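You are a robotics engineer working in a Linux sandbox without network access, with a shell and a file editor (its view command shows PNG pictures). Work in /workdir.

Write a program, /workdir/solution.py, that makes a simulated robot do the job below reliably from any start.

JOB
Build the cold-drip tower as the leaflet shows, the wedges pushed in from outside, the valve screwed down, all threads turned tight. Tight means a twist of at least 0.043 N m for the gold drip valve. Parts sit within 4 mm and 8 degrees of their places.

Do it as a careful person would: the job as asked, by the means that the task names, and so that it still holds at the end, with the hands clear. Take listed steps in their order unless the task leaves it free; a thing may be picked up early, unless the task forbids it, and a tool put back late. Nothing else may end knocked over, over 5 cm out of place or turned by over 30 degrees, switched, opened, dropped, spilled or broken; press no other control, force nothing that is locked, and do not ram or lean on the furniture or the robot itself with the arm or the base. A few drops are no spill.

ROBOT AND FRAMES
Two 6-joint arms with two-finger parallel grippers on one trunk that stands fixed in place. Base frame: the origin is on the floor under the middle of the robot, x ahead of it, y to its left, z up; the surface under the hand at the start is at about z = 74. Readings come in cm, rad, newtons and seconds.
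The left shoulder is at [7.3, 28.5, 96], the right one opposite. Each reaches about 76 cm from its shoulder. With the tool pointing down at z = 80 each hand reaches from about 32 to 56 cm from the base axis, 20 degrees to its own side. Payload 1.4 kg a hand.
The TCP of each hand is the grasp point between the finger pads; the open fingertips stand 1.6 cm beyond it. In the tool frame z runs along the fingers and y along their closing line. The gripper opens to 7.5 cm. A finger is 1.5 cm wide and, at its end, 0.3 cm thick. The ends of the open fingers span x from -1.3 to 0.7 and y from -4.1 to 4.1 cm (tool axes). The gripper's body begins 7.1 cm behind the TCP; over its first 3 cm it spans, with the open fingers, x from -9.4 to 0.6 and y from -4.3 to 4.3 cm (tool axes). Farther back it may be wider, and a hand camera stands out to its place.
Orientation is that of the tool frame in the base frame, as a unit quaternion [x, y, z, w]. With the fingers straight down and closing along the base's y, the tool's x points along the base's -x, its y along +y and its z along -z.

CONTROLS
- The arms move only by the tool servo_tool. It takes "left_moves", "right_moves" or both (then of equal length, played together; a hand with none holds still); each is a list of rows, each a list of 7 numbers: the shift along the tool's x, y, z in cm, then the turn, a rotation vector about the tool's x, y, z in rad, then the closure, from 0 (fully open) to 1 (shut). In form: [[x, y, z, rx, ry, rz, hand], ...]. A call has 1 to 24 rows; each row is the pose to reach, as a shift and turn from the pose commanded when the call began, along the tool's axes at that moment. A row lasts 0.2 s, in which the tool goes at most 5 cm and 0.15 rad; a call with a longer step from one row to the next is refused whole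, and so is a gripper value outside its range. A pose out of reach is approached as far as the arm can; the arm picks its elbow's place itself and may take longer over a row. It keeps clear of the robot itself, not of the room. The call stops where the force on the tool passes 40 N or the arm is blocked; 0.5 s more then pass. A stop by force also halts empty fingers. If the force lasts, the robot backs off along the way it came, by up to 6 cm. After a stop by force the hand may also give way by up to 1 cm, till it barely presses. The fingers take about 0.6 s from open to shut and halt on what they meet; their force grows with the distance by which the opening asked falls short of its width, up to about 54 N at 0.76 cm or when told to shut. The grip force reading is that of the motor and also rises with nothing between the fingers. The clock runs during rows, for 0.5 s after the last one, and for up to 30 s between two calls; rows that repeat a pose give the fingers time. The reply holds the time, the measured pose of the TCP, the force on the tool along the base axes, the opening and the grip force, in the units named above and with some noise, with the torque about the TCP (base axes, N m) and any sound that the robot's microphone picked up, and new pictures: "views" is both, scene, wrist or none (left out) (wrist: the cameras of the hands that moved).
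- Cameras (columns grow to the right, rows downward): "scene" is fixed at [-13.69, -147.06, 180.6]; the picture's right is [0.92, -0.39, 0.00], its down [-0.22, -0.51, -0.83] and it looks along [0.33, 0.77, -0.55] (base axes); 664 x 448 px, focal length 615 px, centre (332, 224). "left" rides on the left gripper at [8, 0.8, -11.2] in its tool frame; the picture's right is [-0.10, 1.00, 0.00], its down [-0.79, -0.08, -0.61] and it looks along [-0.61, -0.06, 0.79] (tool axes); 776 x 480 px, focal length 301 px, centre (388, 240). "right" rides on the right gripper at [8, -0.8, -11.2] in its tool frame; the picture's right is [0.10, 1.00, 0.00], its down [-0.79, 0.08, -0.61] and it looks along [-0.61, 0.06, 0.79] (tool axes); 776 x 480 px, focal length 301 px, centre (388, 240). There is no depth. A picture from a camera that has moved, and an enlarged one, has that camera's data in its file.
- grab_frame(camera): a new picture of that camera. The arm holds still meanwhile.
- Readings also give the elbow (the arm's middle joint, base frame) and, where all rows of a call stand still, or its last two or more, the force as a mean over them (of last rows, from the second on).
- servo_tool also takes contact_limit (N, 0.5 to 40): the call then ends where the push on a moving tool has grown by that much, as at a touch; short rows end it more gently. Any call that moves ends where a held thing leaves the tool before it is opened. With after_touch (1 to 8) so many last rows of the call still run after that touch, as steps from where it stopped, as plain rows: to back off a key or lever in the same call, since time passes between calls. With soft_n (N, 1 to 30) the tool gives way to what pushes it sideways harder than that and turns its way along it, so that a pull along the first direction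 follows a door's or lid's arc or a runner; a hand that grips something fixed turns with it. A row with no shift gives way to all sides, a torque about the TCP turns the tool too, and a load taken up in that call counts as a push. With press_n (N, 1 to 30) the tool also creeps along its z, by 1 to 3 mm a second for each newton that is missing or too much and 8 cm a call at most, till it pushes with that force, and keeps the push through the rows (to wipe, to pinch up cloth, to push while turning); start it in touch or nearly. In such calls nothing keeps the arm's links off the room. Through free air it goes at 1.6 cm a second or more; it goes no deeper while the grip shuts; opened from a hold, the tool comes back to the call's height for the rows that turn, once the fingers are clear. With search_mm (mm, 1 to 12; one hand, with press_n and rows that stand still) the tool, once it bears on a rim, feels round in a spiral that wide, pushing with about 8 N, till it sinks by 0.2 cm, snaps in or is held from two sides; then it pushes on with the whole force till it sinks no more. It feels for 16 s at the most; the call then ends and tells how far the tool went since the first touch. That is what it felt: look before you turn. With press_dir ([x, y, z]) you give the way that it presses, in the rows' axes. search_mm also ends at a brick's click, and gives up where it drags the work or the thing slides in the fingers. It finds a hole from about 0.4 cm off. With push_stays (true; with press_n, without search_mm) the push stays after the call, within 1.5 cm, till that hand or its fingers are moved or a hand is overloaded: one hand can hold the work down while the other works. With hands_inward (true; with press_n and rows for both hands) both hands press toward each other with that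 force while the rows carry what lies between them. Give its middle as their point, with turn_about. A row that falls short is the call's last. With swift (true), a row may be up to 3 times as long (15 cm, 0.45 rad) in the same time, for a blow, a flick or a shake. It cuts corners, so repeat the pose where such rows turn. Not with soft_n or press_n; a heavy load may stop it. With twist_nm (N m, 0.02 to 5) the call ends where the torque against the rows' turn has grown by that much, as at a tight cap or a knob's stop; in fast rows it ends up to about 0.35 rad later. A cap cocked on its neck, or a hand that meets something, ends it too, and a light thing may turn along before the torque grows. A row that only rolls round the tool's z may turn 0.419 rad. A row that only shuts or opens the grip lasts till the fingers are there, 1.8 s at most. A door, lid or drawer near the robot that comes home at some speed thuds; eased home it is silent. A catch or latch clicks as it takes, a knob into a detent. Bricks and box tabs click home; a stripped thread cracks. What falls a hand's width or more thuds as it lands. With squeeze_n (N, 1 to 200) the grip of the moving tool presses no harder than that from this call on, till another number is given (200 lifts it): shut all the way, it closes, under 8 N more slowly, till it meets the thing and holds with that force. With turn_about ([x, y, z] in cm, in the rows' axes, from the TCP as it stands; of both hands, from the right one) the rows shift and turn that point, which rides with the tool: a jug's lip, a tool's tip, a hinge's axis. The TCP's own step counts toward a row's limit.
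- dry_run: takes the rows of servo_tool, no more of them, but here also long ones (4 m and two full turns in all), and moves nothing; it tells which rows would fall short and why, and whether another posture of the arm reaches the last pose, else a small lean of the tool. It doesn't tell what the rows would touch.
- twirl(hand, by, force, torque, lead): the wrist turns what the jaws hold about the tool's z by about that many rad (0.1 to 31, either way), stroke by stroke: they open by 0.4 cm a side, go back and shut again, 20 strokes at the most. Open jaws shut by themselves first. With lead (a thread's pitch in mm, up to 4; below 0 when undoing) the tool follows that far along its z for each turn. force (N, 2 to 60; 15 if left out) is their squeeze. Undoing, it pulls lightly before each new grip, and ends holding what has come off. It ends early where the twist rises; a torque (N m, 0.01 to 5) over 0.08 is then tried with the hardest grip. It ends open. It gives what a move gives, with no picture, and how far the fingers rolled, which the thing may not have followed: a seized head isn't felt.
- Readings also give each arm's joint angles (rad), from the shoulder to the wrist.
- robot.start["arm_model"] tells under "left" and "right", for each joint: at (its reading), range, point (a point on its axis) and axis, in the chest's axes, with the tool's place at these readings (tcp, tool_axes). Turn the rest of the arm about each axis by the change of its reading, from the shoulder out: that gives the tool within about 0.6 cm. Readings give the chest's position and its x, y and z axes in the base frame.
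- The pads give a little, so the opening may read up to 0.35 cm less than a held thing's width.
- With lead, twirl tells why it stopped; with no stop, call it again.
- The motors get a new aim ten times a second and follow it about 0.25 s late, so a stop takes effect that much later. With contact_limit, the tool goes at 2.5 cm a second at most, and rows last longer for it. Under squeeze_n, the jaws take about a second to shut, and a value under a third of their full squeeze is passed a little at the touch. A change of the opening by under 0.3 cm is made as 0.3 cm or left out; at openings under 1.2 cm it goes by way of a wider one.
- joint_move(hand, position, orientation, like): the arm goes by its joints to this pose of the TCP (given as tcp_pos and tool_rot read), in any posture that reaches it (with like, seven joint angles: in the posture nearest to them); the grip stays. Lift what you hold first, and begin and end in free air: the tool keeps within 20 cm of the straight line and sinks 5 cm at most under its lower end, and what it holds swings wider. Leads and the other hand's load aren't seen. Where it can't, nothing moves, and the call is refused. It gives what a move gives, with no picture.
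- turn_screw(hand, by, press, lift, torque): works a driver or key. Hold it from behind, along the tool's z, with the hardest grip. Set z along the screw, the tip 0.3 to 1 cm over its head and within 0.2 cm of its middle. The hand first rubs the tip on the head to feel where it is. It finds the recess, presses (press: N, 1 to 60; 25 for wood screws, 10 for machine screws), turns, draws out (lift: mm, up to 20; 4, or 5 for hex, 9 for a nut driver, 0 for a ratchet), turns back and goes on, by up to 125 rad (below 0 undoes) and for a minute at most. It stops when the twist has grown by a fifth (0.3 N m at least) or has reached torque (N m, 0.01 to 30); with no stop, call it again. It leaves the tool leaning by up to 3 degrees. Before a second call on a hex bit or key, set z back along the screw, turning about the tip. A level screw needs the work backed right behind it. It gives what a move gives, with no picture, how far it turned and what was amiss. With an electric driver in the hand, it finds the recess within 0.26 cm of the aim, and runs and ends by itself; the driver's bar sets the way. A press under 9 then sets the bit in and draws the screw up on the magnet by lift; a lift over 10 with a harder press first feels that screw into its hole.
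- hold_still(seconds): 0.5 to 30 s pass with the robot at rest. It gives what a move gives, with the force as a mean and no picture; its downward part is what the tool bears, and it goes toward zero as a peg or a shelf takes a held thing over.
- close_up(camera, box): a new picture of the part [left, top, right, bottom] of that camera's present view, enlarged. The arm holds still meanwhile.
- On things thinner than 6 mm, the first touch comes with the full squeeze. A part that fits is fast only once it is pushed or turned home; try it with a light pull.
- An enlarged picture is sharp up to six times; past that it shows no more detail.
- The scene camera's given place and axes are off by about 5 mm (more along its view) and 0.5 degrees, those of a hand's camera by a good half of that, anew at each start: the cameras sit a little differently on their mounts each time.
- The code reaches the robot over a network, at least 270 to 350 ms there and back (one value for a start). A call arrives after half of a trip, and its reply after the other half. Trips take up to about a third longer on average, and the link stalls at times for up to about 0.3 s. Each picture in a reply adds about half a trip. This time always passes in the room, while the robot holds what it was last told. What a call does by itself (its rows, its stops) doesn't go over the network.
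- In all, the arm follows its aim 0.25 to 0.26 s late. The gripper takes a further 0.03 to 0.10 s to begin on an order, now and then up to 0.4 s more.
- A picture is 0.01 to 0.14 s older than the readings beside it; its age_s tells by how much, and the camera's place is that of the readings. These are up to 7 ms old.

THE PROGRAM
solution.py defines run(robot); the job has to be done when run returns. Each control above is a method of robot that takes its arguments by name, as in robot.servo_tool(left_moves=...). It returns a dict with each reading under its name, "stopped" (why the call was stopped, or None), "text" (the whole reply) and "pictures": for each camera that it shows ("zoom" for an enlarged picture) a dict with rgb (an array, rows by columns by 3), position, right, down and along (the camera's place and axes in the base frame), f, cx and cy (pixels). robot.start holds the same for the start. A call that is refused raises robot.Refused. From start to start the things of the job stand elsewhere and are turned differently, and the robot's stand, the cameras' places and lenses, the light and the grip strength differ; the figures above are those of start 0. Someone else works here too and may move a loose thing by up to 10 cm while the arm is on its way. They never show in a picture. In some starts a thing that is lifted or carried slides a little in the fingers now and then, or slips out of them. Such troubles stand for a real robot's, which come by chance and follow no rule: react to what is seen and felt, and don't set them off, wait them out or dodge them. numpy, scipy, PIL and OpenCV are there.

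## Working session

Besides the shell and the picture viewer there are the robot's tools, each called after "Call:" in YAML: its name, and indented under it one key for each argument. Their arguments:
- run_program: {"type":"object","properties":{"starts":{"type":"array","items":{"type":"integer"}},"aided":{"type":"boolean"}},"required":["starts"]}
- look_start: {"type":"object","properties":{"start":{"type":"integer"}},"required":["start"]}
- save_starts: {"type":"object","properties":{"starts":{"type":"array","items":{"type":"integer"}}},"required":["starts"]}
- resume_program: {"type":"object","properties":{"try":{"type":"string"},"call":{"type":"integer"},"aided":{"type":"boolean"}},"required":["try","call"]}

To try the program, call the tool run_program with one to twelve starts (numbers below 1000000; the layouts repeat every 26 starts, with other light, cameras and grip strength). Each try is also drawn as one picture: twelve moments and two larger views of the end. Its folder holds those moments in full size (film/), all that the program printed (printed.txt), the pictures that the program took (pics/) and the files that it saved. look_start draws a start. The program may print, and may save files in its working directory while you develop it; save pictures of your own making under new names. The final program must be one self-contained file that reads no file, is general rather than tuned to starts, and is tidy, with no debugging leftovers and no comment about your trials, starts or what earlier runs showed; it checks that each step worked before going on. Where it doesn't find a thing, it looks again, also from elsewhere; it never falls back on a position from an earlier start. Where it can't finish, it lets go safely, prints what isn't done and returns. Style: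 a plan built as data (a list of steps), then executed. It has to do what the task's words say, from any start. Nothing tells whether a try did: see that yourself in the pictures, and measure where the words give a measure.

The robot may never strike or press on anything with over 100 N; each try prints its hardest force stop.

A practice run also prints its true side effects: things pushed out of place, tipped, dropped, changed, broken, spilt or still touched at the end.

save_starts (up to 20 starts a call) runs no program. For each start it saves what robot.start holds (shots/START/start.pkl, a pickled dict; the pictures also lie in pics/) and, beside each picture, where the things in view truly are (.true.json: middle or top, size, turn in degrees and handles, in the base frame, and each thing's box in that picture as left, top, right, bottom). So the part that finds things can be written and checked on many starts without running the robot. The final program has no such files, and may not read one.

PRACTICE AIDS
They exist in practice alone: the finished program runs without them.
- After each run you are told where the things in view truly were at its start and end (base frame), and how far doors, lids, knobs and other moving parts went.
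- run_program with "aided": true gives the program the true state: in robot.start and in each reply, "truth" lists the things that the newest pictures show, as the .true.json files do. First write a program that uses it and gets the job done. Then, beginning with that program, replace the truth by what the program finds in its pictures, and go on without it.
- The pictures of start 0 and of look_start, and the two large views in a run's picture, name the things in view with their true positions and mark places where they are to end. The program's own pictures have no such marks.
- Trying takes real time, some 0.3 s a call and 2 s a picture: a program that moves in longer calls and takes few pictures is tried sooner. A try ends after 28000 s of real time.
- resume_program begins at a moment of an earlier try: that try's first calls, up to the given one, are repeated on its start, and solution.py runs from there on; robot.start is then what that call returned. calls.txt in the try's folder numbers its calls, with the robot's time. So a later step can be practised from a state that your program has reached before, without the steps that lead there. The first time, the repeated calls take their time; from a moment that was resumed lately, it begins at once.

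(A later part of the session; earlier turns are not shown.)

Call:
run_program:
  starts: [1,2]

```text
start 1: the program ran to its end; ended at 1114 s after 690 calls; force stops 0; side effects: none; picture: runs/029_start1/film.png
truly, at the start (base frame, cm): walnut tower base middle [32.1, -15.6, 75.0], turned -179.0 degrees; walnut upright middle [59.0, 23.0, 86.3], turned -83.0 degrees; bamboo wedge middle [29.9, -27.2, 74.9], turned 36.0 degrees; walnut upright middle [60.1, 14.0, 86.3], turned -83.0 degrees; bamboo wedge middle [37.7, -42.7, 74.9], turned -123.0 degrees; short walnut shelf middle [28.5, 24.4, 75.6], turned -97.0 degrees; long walnut shelf middle [29.4, 1.0, 74.6], turned 161.0 degrees; gold drip dish middle [37.9, -33.1, 74.7], turned -64.0 degrees; small glass carafe middle [23.7, -46.7, 77.1], turned 171.0 degrees; white carafe collar middle [28.5, -58.1, 74.9], turned -112.0 degrees; short brewing glass middle [50.7, -21.6, 76.6], turned -37.0 degrees; steel tea basket middle [55.9, -33.4, 76.3], turned 91.0 degrees; white drip spreader middle [56.5, -43.3, 75.0], turned 107.0 degrees; tall blue water glass middle [51.3, 1.0, 77.7], turned 73.0 degrees; round walnut lid middle [47.7, -32.1, 74.8], turned 99.0 degrees; gold drip valve middle [40.5, -55.1, 74.8], turned -11.0 degrees
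truly, at the end (base frame, cm): walnut tower base middle [32.1, -15.5, 75.0], turned -179.0 degrees; walnut upright middle [24.8, -15.7, 86.3], turned -179.0 degrees; bamboo wedge middle [29.9, -27.2, 74.9], turned 36.0 degrees; walnut upright middle [39.3, -15.3, 86.3], turned -179.0 degrees; bamboo wedge middle [37.7, -42.7, 74.9], turned -123.0 degrees; short walnut shelf middle [32.1, -15.5, 86.2], turned -179.0 degrees; long walnut shelf middle [31.4, 1.2, 74.6], turned 159.0 degrees; gold drip dish middle [31.9, -15.6, 76.2], turned -32.0 degrees; small glass carafe middle [31.8, -15.6, 79.0], turned -158.0 degrees; white carafe collar middle [31.8, -15.5, 82.1], turned 112.0 degrees; short brewing glass middle [32.1, -15.5, 86.9], turned -35.0 degrees; steel tea basket middle [32.1, -15.4, 88.1], turned 91.0 degrees; white drip spreader middle [32.0, -15.4, 90.8], turned -176.0 degrees; tall blue water glass middle [51.3, 1.0, 77.7], turned 73.0 degrees; round walnut lid middle [47.7, -32.1, 74.8], turned 99.0 degrees; gold drip valve middle [40.5, -55.1, 74.8], turned -11.0 degrees
dish: the dish is not where it was
long shelf: the right arm was stopped: stopped in row 6 (right hand): the held thing left the tool; the commanded pose is now the measured one
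long shelf: the fingers do not get to the long shelf
long shelf: the fingers do not get to the long shelf
Not done: long shelf, first wedge, press the first wedge home, second wedge, press the second wedge home, blue glass, lid, valve, screw the valve down, see to the first wedge, see to the second wedge

start 2: the program ran to its end; ended at 1155 s after 690 calls; force stops 0; side effects: none; picture: runs/029_start2/film.png
truly, at the start (base frame, cm): walnut tower base middle [44.8, -5.4, 75.0], turned 23.0 degrees; walnut upright middle [58.3, 18.5, 86.3], turned -91.0 degrees; bamboo wedge middle [52.1, -32.8, 74.9], turned 133.0 degrees; walnut upright middle [58.2, 9.5, 86.3], turned -91.0 degrees; bamboo wedge middle [49.9, -17.9, 74.9], turned 27.0 degrees; short walnut shelf middle [27.8, -4.4, 74.6], turned 88.0 degrees; long walnut shelf middle [36.3, 27.9, 75.3], turned -111.0 degrees; gold drip dish middle [30.0, -26.1, 74.7], turned -76.0 degrees; small glass carafe middle [51.4, -54.5, 77.1], turned -5.0 degrees; white carafe collar middle [29.7, -42.9, 74.9], turned 146.0 degrees; short brewing glass middle [39.2, -23.5, 76.6], turned -161.0 degrees; steel tea basket middle [38.4, -39.0, 76.3], turned -90.0 degrees; white drip spreader middle [49.3, -40.7, 75.0], turned 99.0 degrees; tall blue water glass middle [59.7, -23.8, 77.7], turned 91.0 degrees; round walnut lid middle [60.2, -50.4, 74.8], turned 98.0 degrees; gold drip valve middle [62.6, -42.6, 75.3], turned -171.0 degrees
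truly, at the end (base frame, cm): walnut tower base middle [46.9, -0.1, 75.0], turned 4.0 degrees; walnut upright middle [39.7, -0.5, 86.3], turned -176.0 degrees; bamboo wedge middle [52.1, -32.8, 74.9], turned 133.0 degrees; walnut upright middle [54.1, 0.4, 86.3], turned 4.0 degrees; bamboo wedge middle [49.9, -17.9, 74.9], turned 27.0 degrees; short walnut shelf middle [46.9, -0.1, 86.2], turned 4.0 degrees; long walnut shelf middle [46.9, -0.1, 95.6], turned -176.0 degrees; gold drip dish middle [46.8, -0.2, 76.2], turned -75.0 degrees; small glass carafe middle [46.7, -0.2, 79.0], turned 118.0 degrees; short brewing glass middle [46.9, -0.1, 86.9], turned -126.0 degrees; steel tea basket middle [47.0, -0.1, 88.1], turned 4.0 degrees; white drip spreader middle [47.0, -0.2, 90.8], turned 177.0 degrees; tall blue water glass middle [59.7, -23.8, 77.7], turned 91.0 degrees; round walnut lid middle [60.2, -50.4, 74.8], turned 98.0 degrees; gold drip valve middle [62.6, -42.6, 75.3], turned -171.0 degrees
dish: the tower has moved
carafe: there is no clear way for the right arm
first wedge: no hand can bring the wedge to its place
first wedge: no hand can bring the wedge to its place
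first wedge: no hand can bring the wedge to its place
Not done: first wedge, press the first wedge home, second wedge, press the second wedge home, blue glass, lid, valve, screw the valve down, see to the first wedge, see to the second wedge
```

```bash
cd /workdir; grep -v "  steer" runs/029_start1/log.txt | cut -c1-200
```

```text
   0    0.0 STEP look over the table
  99  105.5 SNAP look over the table cpu 16
  99  105.5 STEP set the base
 100  115.6 SNAP set the base cpu 24
 100  115.6 STEP first upright
 100  115.6 PICK upright left cost 0.57 tilt 40 [58.39 22.87 86.29]
 116  142.9   held [ 0.46  1.32  1.11  1.96  0.71 13.66] w 1.15
 116  142.9 PLACE first upright
 127  164.4   cams [[24.0, -2.0, 101.0], [38.0, -45.0, 110.0]]
 139  179.0   DROP upright True gate 1.6 out 1.08 [ 0.5 -0.2]  l:bas100 l:upr98 r:bas86 r:upr83
 147  190.1   check [ 0.3  0.3 -0.8 -5.6  1.5  6.5] :bas98 l:upr97 r:bas86 r:upr85
 148  192.6 SNAP first upright cpu 27
 148  192.6 STEP second upright
 148  192.6 PICK upright left cost 0.72 tilt 55 [59.43 13.92 86.3 ]
 162  217.7   held [-0.76  0.68 -0.46  5.39  0.82  9.13] w 1.15
 162  217.7 PLACE second upright
 172  233.6   cams [[39.0, -1.0, 95.0], [24.0, -31.0, 95.0]]
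 190  254.4   DROP upright True gate 1.6 out 1.42 [0.2 0.2]  l:bas- l:upr98 r:bas84 r:upr84
 197  263.7   check [ 0.1 -0.3 -0.3  0.5 -0.8  5.4] bas100 l:upr99 r:bas86 r:upr95
 198  266.1 SNAP second upright cpu 29
 198  266.1 STEP dish
 198  266.1 PICK dish right cost 1.95 tilt 15 [ 37.07 -33.43  74.74]
 209  296.1 TROUBLE the dish is not where it was
 216  310.6 PICK dish right cost 1.95 tilt 15 [ 31.09 -34.02  74.74]
 230  334.8   held [ 1.97 -0.04  0.7  -3.11  5.61  1.22] w 5.63
 230  334.8 PLACE dish
 240  351.2   cams [[33.0, -20.0, 108.0], [31.0, 22.0, 93.0]]
 251  370.9   DROP dish True gate 0.45 out 0.11 [1.4 0.2]  r:bas90 r:dis89 l:bas95 l:dis88
 256  379.2   check [ 1.2  0.5  0.2  2.8 -0.2  0.9] :bas58 r:dis96 l:bas95 l:dis91
 257  381.6 SNAP dish cpu 32
 257  381.6 STEP carafe
 257  381.6 PICK carafe right cost 0.68 tilt 15 [ 22.82 -47.06  77.1 ]
 273  414.8   held [-1.1   0.15 -0.66 -7.09  2.05 -3.24] w 4.87
 273  414.8 PLACE carafe
 283  432.4   cams [[30.0, -11.0, 108.0], [38.0, 10.0, 89.0]]
 293  449.3   DROP carafe True gate 1.1 out 0.7 [1.8 1.1]  r:dis75 r:car90 l:dis83 l:car85
 301  461.0   check [ 0.3 -0.5 -0.1  0.6  0.4 -5.1] :dis90 r:car50 l:dis94 l:car90
 302  463.4 SNAP carafe cpu 35
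 302  463.4 STEP collar
 302  463.4 PICK collar right cost 0.76 tilt 15 [ 27.6  -58.52  74.96]
 315  485.8   held [ 0.75 -0.11 -0.24 -0.46  0.87  1.5 ] w 4.66
 315  485.8 PLACE collar
 329  522.6   cams [[32.0, -20.0, 109.0], [32.0, 27.0, 97.0]]
 348  548.8   DROP collar True gate 0.8 out 0.33 [1.4 0. ]  r:car96 r:col87 l:car79 l:col57
 356  560.8   check [ 0.4 -0.6  0.1 -6.9 -3.2 32.7] r:car- r:col92 l:car71 l:col59
 357  563.1 SNAP collar cpu 38
 357  563.1 STEP short shelf
 357  563.1 PICK short shelf right cost 0.92 tilt 35 [27.87 24.3  75.57]
 374  597.6   held [-1.09 -0.22 -0.17 13.19  2.99 -2.88] w 5.75
 374  597.6 PLACE the table
 380  611.2   cams [[27.0, -25.0, 83.0]]
 386  621.5   DROP short shelf True gate 0.3 out 0.16 [-0.2 -1.1]  r:sho78
 389  626.2   check [-0.6 -1.6 -0.6  1.9 -3.1 -1.9]  r:sho86
 389  626.2 PICK short shelf right cost 2.14 tilt 4 [ 28.06 -41.84  74.66]
 404  650.8   held [ 1.01 -0.26  1.02  3.42  3.94  3.03] w 5.78
 404  650.8 PLACE short shelf
 417  671.5   cams [[18.0, -17.0, 113.0], [29.0, 13.0, 112.0]]
 432  686.0   DROP short shelf True gate 12.6 out 11.92 [ 0.6 -1.2] 96 l:upr- l:sho87 l:upr- l:upr89 l:sho79
 447  700.0   DROP short shelf True gate 9.5 out 9.0 [0.2 0.6] 90 l:upr- l:sho84 l:upr- l:upr89 l:sho83
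 474  729.2   check [-0.2  0.1  0.   1.4 -4.1  4.5] l:sho97 l:upr- l:upr84 l:sho95
 475  732.8 SNAP short shelf cpu 46
 475  732.8 STEP brewing glass
 475  732.8 PICK brewing glass right cost 0.74 tilt 15 [ 49.99 -21.91  76.65]
 492  770.2   held [ 2.18  0.13 -1.5  -6.73 10.67 -2.64] w 5.48
 492  770.2 PLACE brewing glass
 503  789.9   cams [[31.0, -11.0, 108.0], [20.0, 4.0, 101.0]]
 512  802.0   DROP brewing glass True gate 2.6 out 2.17 [1.6 1.7]  r:sho78 r:bre66 l:sho92 l:bre49
 519  811.8   check [-0.4  0.4 -0.8  3.   1.3 -3.3] :sho76 r:bre75 l:sho88 l:bre57
 520  814.4 SNAP brewing glass cpu 50
 520  814.4 STEP basket
 520  814.4 PICK basket right cost 0.59 tilt 30 [ 55.19 -33.78  76.34]
 534  839.2   held [ 0.04 -0.11  1.08 -2.14 10.6  -3.82] w 5.5
 534  839.2 PLACE basket
 547  867.5   cams [[18.0, -17.0, 103.0], [30.0, 11.0, 98.0]]
 556  878.9   DROP basket True gate 3.84 out 3.28 [0.5 1.6] r:bre88 r:bas69 l:bre56 l:bas47! l:bas50
 565  890.0   DROP basket True gate 1.04 out 0.68 [1.3 0.7]  r:bre- r:bas- l:bre54 l:bas65
 572  898.9   check [ 0.1 -0.4 -0.   2.4 -3.7  1.2] r:bre- r:bas86 l:bre49 l:bas64
 573  901.4 SNAP basket cpu 53
 573  901.4 STEP spreader
 573  901.4 PICK spreader right cost 1.81 tilt 30 [ 55.87 -43.71  75.  ]
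 589  933.4   held [ 4.42 -0.17 -0.36  2.08 15.27 -2.76] w 1.47
 589  933.4 PLACE spreader
 599  951.8   cams [[24.0, -26.0, 101.0], [15.0, 5.0, 102.0]]
 611  966.8   DROP spreader True gate 0.65 out 0.05 [ 1.1 -0.3]  r:bas66 r:spr75 l:bas62 l:spr85
 615  972.7   check [ 0.9 -0.3 -0.  -0.5 -1.1 -2.5] :bas73 r:spr97 l:bas60 l:spr92
 616  975.1 SNAP spreader cpu 56
 616  975.1 STEP long shelf
 616  975.1 PICK long shelf right cost 1.08 tilt 10 [28.74  0.81 74.63]
 635 1012.2   held [ 0.37 -0.21  0.91  4.79  0.58  2.45] w 5.73
 635 1012.2 PLACE long shelf
 636 1015.9 !! servo_tool stopped in row 6 (right hand): the held thing left the tool; the commanded pose is now the measured one None
 637 1017.0 TROUBLE the right arm was stopped: stopped in row 6 (right hand): the held thing left the tool; the commanded pose is now the measured one
 642 1024.9 PICK long shelf right cost 0.6 tilt 20 [30.6   1.05 74.86]
 660 1053.2 TROUBLE the fingers do not get to the long shelf
 663 1061.7 PICK long shelf right cost 0.93 tilt 20 [30.7   1.06 74.61]
 683 1095.4 TROUBLE the fingers do not get to the long shelf
 684 1097.2 SNAP long shelf cpu 60
 684 1097.2 STEP clear the left hand
 686 1100.5 SNAP clear the left hand cpu 60
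 686 1100.5 STEP clear the right hand
 690 1113.5 SNAP clear the right hand cpu 61
```

View /workdir/runs/029_start1/film.png

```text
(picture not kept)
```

```bash
cd /workdir && awk '$1>=616' runs/029_start1/log.txt | cut -c1-170; grep -v "  steer" runs/029_start2/log.txt | cut -c1-150 | grep -v "cams\|SNAP\|held\|PLACE"
```

```text
 616  975.1 SNAP spreader cpu 56
 616  975.1 STEP long shelf
 616  975.1 PICK long shelf right cost 1.08 tilt 10 [28.74  0.81 74.63]
 625  995.1   steer r tool z7.07 [-2.2  0.9 -1.7] [-4  2  2] x0.4 F [-0.4, 1.1, 2.6] w 7.29 :res98 r:upr82 r:bas70 r:sho85 r:sta80 r:dis60 r:wed83 r:lon92 r:lon87
 627  998.5   steer r tool z4.37 [-0.1 -0.7 -2.3] [-2  3  0] x0.9 F [-0.5, 1.5, 2.9] w 7.29  r:lon87
 629 1001.8   steer r tool z2.15 [ 0.6  0.6 -1.8] [-2  1 -3] x1.1 F [-1.3, 1.6, 2.4] w 7.29  r:lon87
 631 1004.5   steer r tool z2.06 [-0.4  1.  -0.8] [-3  1 -5] x0.6 F [-2.7, -0.6, 2.3] w 7.29  r:lon84
 635 1012.2   held [ 0.37 -0.21  0.91  4.79  0.58  2.45] w 5.73
 635 1012.2 PLACE long shelf
 636 1015.9 !! servo_tool stopped in row 6 (right hand): the held thing left the tool; the commanded pose is now the measured one None
 637 1017.0 TROUBLE the right arm was stopped: stopped in row 6 (right hand): the held thing left the tool; the commanded pose is now the measured one
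 642 1024.9 PICK long shelf right cost 0.6 tilt 20 [30.6   1.05 74.86]
 648 1035.1   steer r tool z6.57 [ 0.6 -0.6  1.5] [10 -4 -1] x0.3 F [-1.0, 1.8, 2.9] w 7.25 res97 r:upr85 r:bas48! r:sho74 r:dis57 r:sta89 r:rac96 r:lon89 r:lon89
 650 1037.9   steer r tool z4.66 [ 1.4 -2.2 -5.9] [ 7 -5  3] x2.3 F [-0.9, 1.6, 2.1] w 7.25  r:lon88
 652 1041.0   steer r tool z4.23 [ 2.2  1.1 -1.6] [10 -6 -2] x0.9 F [0.4, 3.0, 1.0] w 7.25  r:lon83
 654 1043.2   steer r tool z4.22 [  9.1  -1.8 -22.2] [10 -6 -2] x13.9 F [-0.7, -1.0, 1.7] w 7.25  r:lon84
 656 1046.5   steer r tool z4.34 [  9.6   1.3 -23.4] [ 20 -13  -1] x14.7 F [-1.9, -0.4, 1.9] w 7.25  r:lon84
 658 1049.9   steer r tool z4.39 [  7.3   1.9 -24. ] [ 19 -12  -5] x15.0 F [-1.6, 0.4, 3.9] w 7.25  r:lon84
 660 1053.2   steer r tool z4.38 [  7.8   2.5 -23.9] [ 21 -14  -4] x14.9 F [-1.4, 0.0, 3.4] w 7.25  r:lon87
 660 1053.2 TROUBLE the fingers do not get to the long shelf
 663 1061.7 PICK long shelf right cost 0.93 tilt 20 [30.7   1.06 74.61]
 669 1070.5   steer r tool z9.25 [  4.9   2.  -25.6] [18 -8 -5] x5.1 F [-1.4, 1.8, 2.2] w 7.25 :res97 r:upr85 r:sho85 r:bas79 r:sta80 r:dis67 r:rac98 r:lon89 r:lon86
 671 1074.7   steer r tool z6.66 [  5.9   1.5 -26. ] [20 -8 -2] x10.4 F [-1.0, 0.7, 2.8] w 7.25  r:lon88
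 673 1078.1   steer r tool z6.56 [  6.6   2.4 -25. ] [ 21 -11  -5] x10.0 F [-0.4, 1.7, 3.7] w 7.25  r:lon89
 675 1081.4   steer r tool z6.52 [  6.8   2.5 -24.6] [ 21 -11  -5] x9.8 F [-1.4, 1.7, 2.8] w 7.25  r:lon90
 677 1085.3   steer r tool z4.79 [  7.5   2.6 -28. ] [19 -9 -3] x17.5 F [-0.4, 1.5, 3.5] w 7.25  r:lon85
 679 1088.7   steer r tool z4.48 [  7.3   2.3 -24.9] [ 21 -14  -2] x15.6 F [-0.6, 0.9, 2.0] w 7.25  r:lon83
 681 1092.0   steer r tool z4.30 [  9.1   4.6 -23.1] [ 27 -17  -4] x14.4 F [-0.9, -0.1, 3.0] w 7.25  r:lon84
 683 1095.4   steer r tool z4.43 [  8.1   4.3 -24.4] [ 23 -14  -3] x15.2 F [-2.4, -1.3, 2.5] w 7.25  r:lon84
 683 1095.4 TROUBLE the fingers do not get to the long shelf
 684 1097.2 SNAP long shelf cpu 60
 684 1097.2 STEP clear the left hand
 686 1100.5 SNAP clear the left hand cpu 60
 686 1100.5 STEP clear the right hand
 690 1113.5 SNAP clear the right hand cpu 61
   0    0.0 STEP look over the table
  51   60.9 STEP set the base
  51   60.9 PICK base left cost 0.46 tilt 30 [45.18 -5.46 75.  ]
  78  118.7   DROP base True gate 0.3 out 0.07 [ 0.7 -0.6]  l:bas94
  81  123.6   check [-0.7  0.4 -1.7  3.6  4.4 -2.5]  l:bas94
  82  125.6 STEP first upright
  82  125.6 PICK upright right cost 0.89 tilt 70 [58.55  9.24 86.29]
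 123  196.8   DROP upright True gate 1.6 out 1.45 [-0.2  0.3]  r:bas- r:upr96 l:bas70 l:upr93
 131  209.4   check [-0.7  0.1 -0.2  0.1 -1.7  0.3] :bas- r:upr97 l:bas70 l:upr100
 132  211.9 STEP second upright
 132  211.9 PICK upright left cost 0.57 tilt 40 [58.8  18.34 86.3 ]
 190  301.3   DROP upright True gate 1.6 out 1.43 [ 0.9 -0.1]  l:bas100 l:upr98 r:bas98 r:upr79
 198  313.1   check [-0.  -0.3  0.  -0.8  2.3 -9.7] bas100 l:upr98 r:bas83 r:upr99
 199  315.7 STEP dish
 199  315.7 PICK dish right cost 2.76 tilt 10 [ 30.33 -26.14  74.73]
 233  382.3 TROUBLE the tower has moved
 277  460.9   DROP dish True gate 0.45 out 0.03 [1.1 0.5]  r:bas94 r:dis97 l:bas87 l:dis91
 280  463.9   check [1.  0.6 0.1 5.2 0.3 5. ] :bas93 r:dis98 l:bas85 l:dis91
 281  466.6 STEP carafe
 281  466.6 PICK carafe right cost 1.41 tilt 45 [ 51.61 -54.68  77.1 ]
 282  468.4 TROUBLE there is no clear way for the right arm
 286  481.0 PICK carafe right cost 1.41 tilt 45 [ 51.61 -54.68  77.1 ]
 320  546.4   DROP carafe True gate 1.1 out 0.83 [2.2 0.4]  r:dis88 r:car74 l:dis64 l:car80
 328  558.6   check [ 0.3 -0.1 -0.  -0.5  1.1 -3.9] :dis92 r:car90 l:dis77 l:car79
 329  561.2 STEP collar
 329  561.2 PICK collar right cost 1.41 tilt 30 [ 29.78 -43.01  74.96]
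 384  658.5   DROP collar True gate 0.8 out 0.33 [0.8 0.3]  r:car85 r:col70 l:car91 l:col73
 393  673.7   check [ 0.6  0.3  0.3  1.6  2.8 75.2] :car95 r:col82 l:car88 l:col78
 394  676.2 STEP short shelf
 394  676.2 PICK short shelf right cost 3.57 tilt 50 [28.03 -4.37 74.6 ]
 440  745.8   DROP short shelf True gate 12.6 out 11.85 [-0.2 -0.7] 84 l:upr- l:sho94 l:upr- l:upr92 l:sho83
 455  760.1   DROP short shelf True gate 9.5 out 8.68 [ 0.4 -0.6] 84 l:upr- l:sho94 l:upr- l:upr91 l:sho94
 476  782.7   check [-0.  -0.1 -0.9 -2.5 10.1  1. ] l:sho92 l:upr- l:upr97 l:sho94
 477  786.6 STEP brewing glass
 477  786.6 PICK brewing glass right cost 1.06 tilt 60 [ 39.44 -23.56  76.65]
 514  849.5   DROP brewing glass True gate 2.6 out 2.04 [1.2 0.5] re31! l:sho90 l:bre16! l:bre18! l:bre20!
 522  862.6   check [ 0.1  1.1 -0.8 -0.3 -0.1  0.2] :sho83 r:bre59 l:sho91 l:bre56
 523  865.4 STEP basket
 523  865.4 PICK basket right cost 0.62 tilt 30 [ 38.53 -39.17  76.34]
 566  943.4   DROP basket True gate 3.84 out 3.24 [-1.  -0.2] r:bre35! r:bre69 r:bas62 l:bre61 l:bas55
 575  955.2   DROP basket True gate 1.04 out 0.28 [0.7 0.1]  r:bre73 r:bas60 l:bre59 l:bas56
 583  968.1   check [ 0.4 -0.1 -0.   3.6  2.9  5.6] bas34! r:bas65 l:bre51 l:bas67
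 584  971.0 STEP spreader
 584  971.0 PICK spreader right cost 1.81 tilt 30 [ 49.42 -40.87  75.01]
 616 1025.6   DROP spreader True gate 0.65 out 0.11 [-0.1  0.9]  r:bas65 r:spr92 l:bas67 l:spr89
 621 1034.4   check [-0.1  0.8  0.1  4.2 -1.1  1.2] :bas77 r:spr95 l:bas58 l:spr85
 622 1037.0 STEP long shelf
 622 1037.0 PICK long shelf left cost 0.45 tilt 45 [36.67 27.89 75.27]
 666 1104.9   DROP long shelf True gate 3.1 out 2.2 [-0.  -0.3] 94 r:upr- r:lon95 r:upr- r:upr81 r:lon76
 677 1116.8   check [ 0.4  0.3 -0.   3.1  2.2  5.2] r:lon98 r:upr- r:upr77 r:lon83
 678 1120.7 STEP first wedge
 678 1120.7 TROUBLE no hand can bring the wedge to its place
 681 1129.1 TROUBLE no hand can bring the wedge to its place
 683 1134.5 TROUBLE no hand can bring the wedge to its place
 684 1136.0 STEP clear the left hand
 687 1145.9 STEP clear the right hand
```

```bash
cd /workdir && cat src/65_handling.py
```

```text
# ---------------------------------------------------------------- picking and placing

def obstacles(world, *without):
    return {thing: thing.pose for thing in world.things if thing not in without}


def clear_of(arm, space, tool, directions, least=0.0):
    """The nearest pose, straight from a tool pose along one of some directions, that is well clear of everything."""
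    distances, best = np.arange(0, 16.1, 1.0), (-np.inf, tool)
    for rank, direction in enumerate(directions):
        tools = np.array([shifted(tool, distance * direction) for distance in distances])
        joints = arm.solve(tools)
        margin, room = arm.margin(joints), space.clearance(np.nan_to_num(joints))
        fine = np.cumprod((margin > min(0.02, margin[0] - 0.01)) & (room > min(room[0], 0.6) - 0.2))
        merit = np.minimum(room, 2.5) - 0.02 * distances - 0.3 * np.maximum(least - distances, 0) - 0.4 * min(rank, 2) - 99 * (1 - fine)
        best = max(best, (merit.max(), tools[merit.argmax()]), key=lambda option: option[0])
    return best[1]


LEVEL_WAYS = [turn(Z * a) @ X for a in np.arange(8) * np.pi / 4]


def back_away(arm, least=0.0):
    """Draws a hand, with what it holds, straight back from what is near it."""
    for directions, distance in (([Z] if arm.held else [-arm.pose[:3, 2]], least), ([Z, -arm.pose[:3, 2], *LEVEL_WAYS], 0)):
        goal = clear_of(arm, space_for(arm), arm.pose, directions, distance)
        if np.linalg.norm(difference(goal, arm.pose)) > 0.5:
            arm.glide(goal, 5.0, free=False)


def take_bearings(arm, besides=()):
    arm.world.landmarks(arm.world.picture(arm.camera), besides=besides)


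def sight(world, camera, thing):
    """Finds a thing near its believed place; a loose thing that is not there is forgotten."""
    if not world.follow(world.picture(camera, thing.surroundings()), thing, (1.5, 4, 9)):
        if thing not in world.placed.values():
            world.forget(thing)
        raise Trouble(f'the {thing.kind} is not where it was')


def find_tower(world):
    """Makes sure that the tower stands where it is believed to."""
    base = world.placed['base']
    before, cameras = base.pose, [world.left.camera, world.right.camera, world.scene]
    if not any(world.follow(world.picture(camera, base.surroundings(8)), base, (1, 5, 25)) for camera in cameras):
        raise Trouble('the tower is not to be seen')
    if np.linalg.norm(difference(base.pose, before) * (1, 1, 1, 10, 10, 10)) > 1:
        raise Trouble('the tower has moved')


def steer(arm, frame, goal, look, weights, tries, free=True):
    """Moves an arm until a frame that rides on it is at a goal, and looks after each move; tells whether it got there."""
    for _ in range(tries):
        error = difference(goal(), frame.pose)
        if np.abs(weights @ error).max() > 5 and np.linalg.norm(error * (1, 1, 1, 10, 10, 10)) > 0.7:
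            arm.glide(goal() @ inverse(frame.pose) @ arm.pose, 3.0, free)
        else:
            arm.trim(error, frame.pose[:3, 3], weights, free)
        look()
        if np.abs(weights @ difference(goal(), frame.pose)).max() < 1:
            return True
    return False


def tolerances(across, along, lean, yaw, way=Z):
    """Weights that bring an error of a pose below one where it is within these bounds."""
    return block_diag(np.eye(3) / across + np.outer(way, way) * (1 / along - 1 / across), np.diag([1 / lean, 1 / lean, 1 / yaw]))


def reach_for(arm, thing, grasp, opening):
    """Brings the open fingers around a thing."""
    world, tool = arm.world, thing.pose @ grasp.tool
    make_room(arm, arm.solve(tool))
    arm.grip(opening)
    travel(arm, arm.solve(clear_of(arm, space_for(arm), tool, [-tool[:3, 2]], least=8.0)))
    take_bearings(arm, [thing])
    sight(world, arm.camera, thing)
    for distance, across, tries in ((STANDOFF, 0.5, 1), (2.2, 0.25, 3), (0.0, 0.16, 4)):
        if distance < np.linalg.norm(difference(thing.pose @ grasp.tool, arm.pose)[:3]) - 1 or not distance:
            steer(arm, arm.tool, lambda: backed(thing.pose @ grasp.tool, distance), lambda: sight(world, arm.camera, thing),
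                  tolerances(across, across, 0.03, 0.03), tries)
    if np.linalg.norm(difference(thing.pose @ grasp.tool, arm.pose)[:3]) > 0.5:
        raise Trouble(f'the fingers do not get to the {thing.kind}')


def close_on(arm, thing, grasp, squeeze):
    arm.grip(0.0, squeeze)
    if abs(arm.opening + 0.1 - grasp.width) > 0.5:
        arm.grip(opening_for(grasp, thing.kind))
        thing.loosen(doubt(0.5, 0.05))
        raise Trouble(f'the fingers missed the {thing.kind}')


def pick(thing, move):
    """Takes a thing and lifts it clear."""
    arm, grasp = move.arm, move.grasp
    thing.local = thing.local @ move.turn
    reach_for(arm, thing, grasp, opening_for(grasp, thing.kind))
    close_on(arm, thing, grasp, SQUEEZES.get(thing.kind, 25))
    thing.attach(arm.tool)
    thing.local = shifted(thing.local, -(thing.local @ grasp.tool)[1, 3] * Y)
    thing.loosen(doubt(0.1, 0.02, pivot=arm.pose[:3, 3] - thing.pose[:3, 3]))
    arm.held, arm.hold = thing, grasp
    arm.glide(shifted(arm.pose, 3 * Z), 3.0, free=False)
    back_away(arm)
    see_held(arm)


def may_have_slid(arm):
    arm.held.loosen(doubt(0.025, 0.004, pivot=arm.pose[:3, 3] - arm.held.pose[:3, 3]))


def see_held(arm):
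    """Measures how a thing sits in the fingers."""
    may_have_slid(arm)
    arm.world.follow(arm.world.picture(arm.camera, arm.held.corners), arm.held)


def vantages(arm, focus):
    """Postures, and their camera poses, from which a point shows clear of the fingers."""
    joints = np.random.default_rng(1).uniform((-1.9, -0.8, -1.0, -2.6, -1.3, -1.9), (1.9, 1.6, 1.35, -0.2, 1.3, 1.9), (30000, 6))
    joints[0] = arm.joints
    cameras = arm.tool.outer @ chain(joints)[:, 6] @ arm.camera.local
    rays = focus - cameras[:, :3, 3]
    right, down, ahead = (rays[:, None] @ cameras[:, :3, :3])[:, 0].T
    distance = np.linalg.norm(rays, axis=1)
    dip = -rays[:, 2] / distance
    usable = (distance > 17) & (distance < 48) & (dip > 0.14) & (dip < 0.75) & (np.abs(right) < ahead - 6) & (down > 5 - 0.78 * ahead)
    usable &= (down < -0.15 * ahead - 3) | (down < 0.1 * ahead) & (np.abs(right) > 0.35 * ahead + 5)
    return joints[usable], cameras[usable]


def promise(view, shape, where, foci):
    """The information about a shape's pose, about the middle of some points, that close pictures of these would give."""
    points, tangents, length = view.edges(shape, where, gap=2.0, most=120)
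    near = cdist(carry(where, points), foci).min(1) < 6
    if near.sum() < 4:
        return np.zeros((6, 6))
    slope = view.normals(shape, where, points[near], tangents[near])[2]
    slope[:, 3:6] += cross(where[:3, 3] - foci.mean(0), slope[:, :3])
    blur = 0.15 + 0.025 * view.focal / np.linalg.norm(foci.mean(0) - view.camera[:3, 3])
    return size_aside(slope.T @ slope * min(length / len(points), 25 / near.sum()) / blur ** 2)


def watch_from_aside(arm, foci, part, entry, supports, postures):
    """Takes an arm's camera to where it best measures a part, at an entry pose, against its supports.

    The other arm is going to pass the postures.  Tells whether there is such a place."""
    world, busy, focus = arm.world, arm.world.other(arm), foci.mean(0)
    joints, cameras = vantages(arm, focus)
    centres, radii = busy.balls(postures[-1])
    ray = unit(focus - carry(busy.tool.outer @ chain(postures[-1])[0, 6], busy.camera.local[:3, 3]))
    rays = focus - cameras[:, :3, 3]
    merits = (np.linalg.norm(cross(ray, unit(rays) * (1, 1, 0)), axis=1) + 0.5) / np.sqrt(np.linalg.norm(rays, axis=1))
    merits *= np.exp(-0.06 * np.abs(joints - arm.joints).sum(1)) * (space_for(arm).clearance(joints, 4.0) > 3.5)
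    known = np.linalg.inv(9 * part.doubt_from(supports[0], part.pose[:3, 3]) + doubt(0.1, 0.01))
    poses, options = {**obstacles(world), part: entry}, []
    for i in itertools.islice((i for i in np.argsort(-merits) if merits[i] and apart(arm, joints[i], busy, postures) > 7), 50):
        view = View(arm.camera.lens, cameras[i])
        view.balls, promises = np.column_stack([centres[0], np.maximum(radii, 0.3)]), []
        for thing in (part, *supports):
            view.solids = [(other.shape, where) for other, where in poses.items() if other is not thing]
            promises.append(promise(view, thing.shape, poses[thing], foci))
        own, place = promises[0], sum(promises[1:]) + np.linalg.inv(doubt(0.3, 0.006))
        left = np.diag(np.linalg.inv(known + own @ np.linalg.solve(own + place, place)))
        options.append((left @ (1, 1, 0.5, 9, 9, 9 * (not part.shape.round)) / np.sqrt(merits[i]), i))
    for _, i in sorted(options)[:3]:
        try:
            travel(arm, joints[i])
            return True
        except Blocked:
            continue
    return False


class Seating:
    """Steers a part, which an arm holds, into a seat."""

    def __init__(self, arm, thing, seat):
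        self.arm, self.seat, self.world, self.thing = arm, seat, arm.world, thing
        self.supports = [self.world.placed[name] for name in seat.on]
        self.cameras, self.offset, self.mouth = [arm.camera], np.zeros(3), seat.gates[0][0]

    def goal(self, out, lift=0.0):
        return shifted(seat_pose(self.seat, self.world.poses(), out), self.offset + lift * Z)

    def way(self):
        return self.goal(0)[:3, :3] @ self.seat.way

    def out(self):
        """How far the part still is from home."""
        return (self.thing.pose[:3, 3] - self.goal(0)[:3, 3]) @ self.way()

    def tool_at(self, out, lift=0.0):
        return self.goal(out, lift) @ inverse(self.thing.local)

    def foci(self, out):
        """Where the part, some way out, meets each of its supports."""
        if self.seat.on == UPRIGHTS:
            return np.array([carry(support.pose @ self.seat.local, out * Z) for support in self.supports])
        return self.goal(out)[None, :3, 3]

    def look(self):
        """Measures the part and its supports in close views from each camera; tells whether the part was seen."""
        if self.arm.held:
            may_have_slid(self.arm)
        for support in self.supports:
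            support.loosen(doubt(0.015, 0.0015))
        mouths = self.foci(min(self.out(), self.mouth))
        offset = self.thing.pose[:3, 3] + 1.5 * self.way() - mouths.mean(0)
        reach = np.vstack([np.eye(3), -np.eye(3)]) * (4.5 if self.supports else self.thing.shape.radius + 3)
        supports_seen, part_seen = [], []
        for camera, mouth in itertools.product(self.cameras, mouths):
            view = self.world.picture(camera, np.vstack([mouth + reach, mouth + offset + reach]))
            supports_seen += [self.world.follow(view, support, (1, 3)) for support in self.supports]
            part_seen.append(self.world.follow(view, self.thing))
        if False in supports_seen and True not in supports_seen:
            find_tower(self.world)
        return True in part_seen

    def call_observer(self, observer, entry, postures):
        """Has a free hand's camera look on while the other arm passes some postures."""
        if watch_from_aside(observer, self.foci(self.mouth), self.thing, entry, self.supports, postures):
            take_bearings(observer, [self.thing])
            self.cameras += [observer.camera] * (observer.camera not in self.cameras)

    def approach(self):
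        """Carries the part to near the seat's mouth, where both hands' cameras see it."""
        arm, world, seat, thing = self.arm, self.world, self.seat, self.thing
        hold = arm.hold._replace(tool=inverse(thing.local))
        costs = giving_costs(arm, seat, world.poses(), obstacles(world, thing), [hold])[0]
        if costs.min() > 2 * TOO_COSTLY:
            raise Awkward(f'the {thing.kind} cannot go into its place as it is held')
        thing.local = thing.local @ inverse(turns_of(thing.kind)[costs.argmin()])
        hover = self.tool_at(self.mouth + 0.5, HOVER)
        start = clear_of(arm, space_for(arm), hover, [Z, self.way(), *LEVEL_WAYS])
        postures = arm.solve(np.array([start, backed(self.tool_at(seat.short), STANDOFF), self.tool_at(seat.short), self.tool_at(self.mouth)]))
        postures = postures[np.isfinite(postures).all(1)]
        make_room(arm, postures)
        travel(arm, arm.solve(start))
        see_held(arm)
        take_bearings(arm, [thing])
        self.look()
        if seat.on:
            self.call_observer(world.other(arm), self.goal(self.mouth + 0.3), postures)
            self.look()

    def weights(self, across, along):
        shape = self.thing.shape
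        reach = max(shape.high[0], 2.5)
        lean = np.clip(across / max(reach, shape.high[2] / 2), 0.015, 0.05)
        return tolerances(across, along, lean, 0.2 if shape.round else max(across / reach, 0.01), self.way())

    def go(self, out, across, along, tries, free, lift=0.0):
        return steer(self.arm, self.thing, lambda: self.goal(out, lift), self.look, self.weights(across, along), tries, free)

    def drop_through(self, gate, across, end, free):
        """Passes an upright gate by the shoulder alone, from a start on the slanted line along which that moves the part."""
        arm = self.arm
        slant = jacobian(arm.tool.outer @ arm.tool.frames, self.thing.pose[:3, 3])[:, 1]
        weights = self.weights(across, 0.2)
        weights[:, 2] += weights @ (np.eye(6)[2] - slant / slant[2])
        steer(arm, self.thing, lambda: nudged(self.goal(gate), 0.4 * slant / slant[2]), self.look, weights, 8, free)
        for _ in range(2):
            arm.jog(np.eye(6)[1] * (end - self.out()) / slant[2], free=False)
            self.look()
            if self.out() < end + 0.25:
                return True
        return False

    def slide_through(self, gate, across, end, free):
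        """Passes a level gate along the shelf that leads to it."""
        self.go(gate + 0.4, 0.2, 0.25, 3, free, lift=0.45)
        self.go(gate + 0.3, across, 0.2, 6, free=False)
        return self.advance(end, across)

    def advance(self, out, across):
        """Goes on along the way, past guides that may touch; tells whether the part came along."""
        for stage in np.linspace(self.out(), out, 2 + int(abs(self.out() - out) / 3))[1:]:
            for _ in range(3):
                if self.out() > stage + 0.2:
                    self.go(stage, across, 0.1, 1, free=False)
        return self.out() < out + 0.28

    def enter(self):
        """Lines the part up at each gate and moves it through; where it sticks, it draws back and tries a little aside."""
        gates, way = self.seat.gates, self.way()
        through = self.drop_through if way[2] > 0.9 else self.slide_through
        self.go(self.mouth + 0.5, 0.3, 0.4, 3, free=True, lift=HOVER)
        for (gate, across), end in zip(gates, [later + 0.4 for later, _ in gates[1:]] + [self.seat.short + 0.02]):
            for attempt in range(7):
                self.offset = cross(way, turn(way * attempt * 2.4) @ unit(np.ones(3))) * (across + 0.05) * (attempt > 1)
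                if through(gate, across, max(gate - 0.4, end), gate == self.mouth and not attempt) and self.advance(end, 0.15):
                    break
            else:
                raise Trouble(f'the {self.thing.kind} does not go into its place')
        self.offset = np.zeros(3)

    def look_from_aside(self):
        """Takes one hand's camera, and if need be the other's, to where it sees the part; tells whether one did."""
        for arm in (self.arm, self.world.other(self.arm)):
            self.call_observer(arm, self.thing.pose, self.world.other(arm).joints[None])
            if self.look():
                return True
        return False

    def check(self, short):
        """Makes sure that the part, once let go, sits in its seat or no more than some way short of it."""
        world, thing = self.world, self.thing
        if not (self.look() or self.supports and self.look_from_aside()):
            if thing not in world.placed.values():
                world.forget(thing)
            raise Trouble(f'the {thing.kind} is not to be seen in its place')
        error = difference(self.goal(np.clip(self.out(), 0, short)), thing.pose)
        if self.supports and np.linalg.norm(error[:3]) > 0.35 or np.linalg.norm(error[3:5]) > 6 * DEG:
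            raise Trouble(f'the {thing.kind} does not sit in its place')
        if len(self.supports) == 1 and not short:
            firmness = np.linalg.inv(doubt(0.08, 0.01, rise=0.03, yaw=1.0 if thing.shape.round else 0.02))
            slope = thing.slope(thing.pose[:3, 3]) - self.supports[0].slope(thing.pose[:3, 3])
            world.belief.update(slope, firmness, firmness @ error)


def let_go(arm, onto=None):
    thing, arm.held = arm.held, None
    arm.grip(opening_for(arm.hold, thing.kind, letting_go=True))
    thing.attach(onto)
    thing.loosen(doubt(0.12, 0.02))


def place(arm, seat):
    """Puts what an arm holds into a seat and draws the hand back."""
    world, thing, seating = arm.world, arm.held, Seating(arm, arm.held, seat)
    seating.approach()
    seating.enter()
    let_go(arm, world.placed['base'] if seat.on else None)
    back_away(arm)
    seating.check(1.4 * seat.short)
    if seat.on:
        world.placed[seat.name] = thing
```

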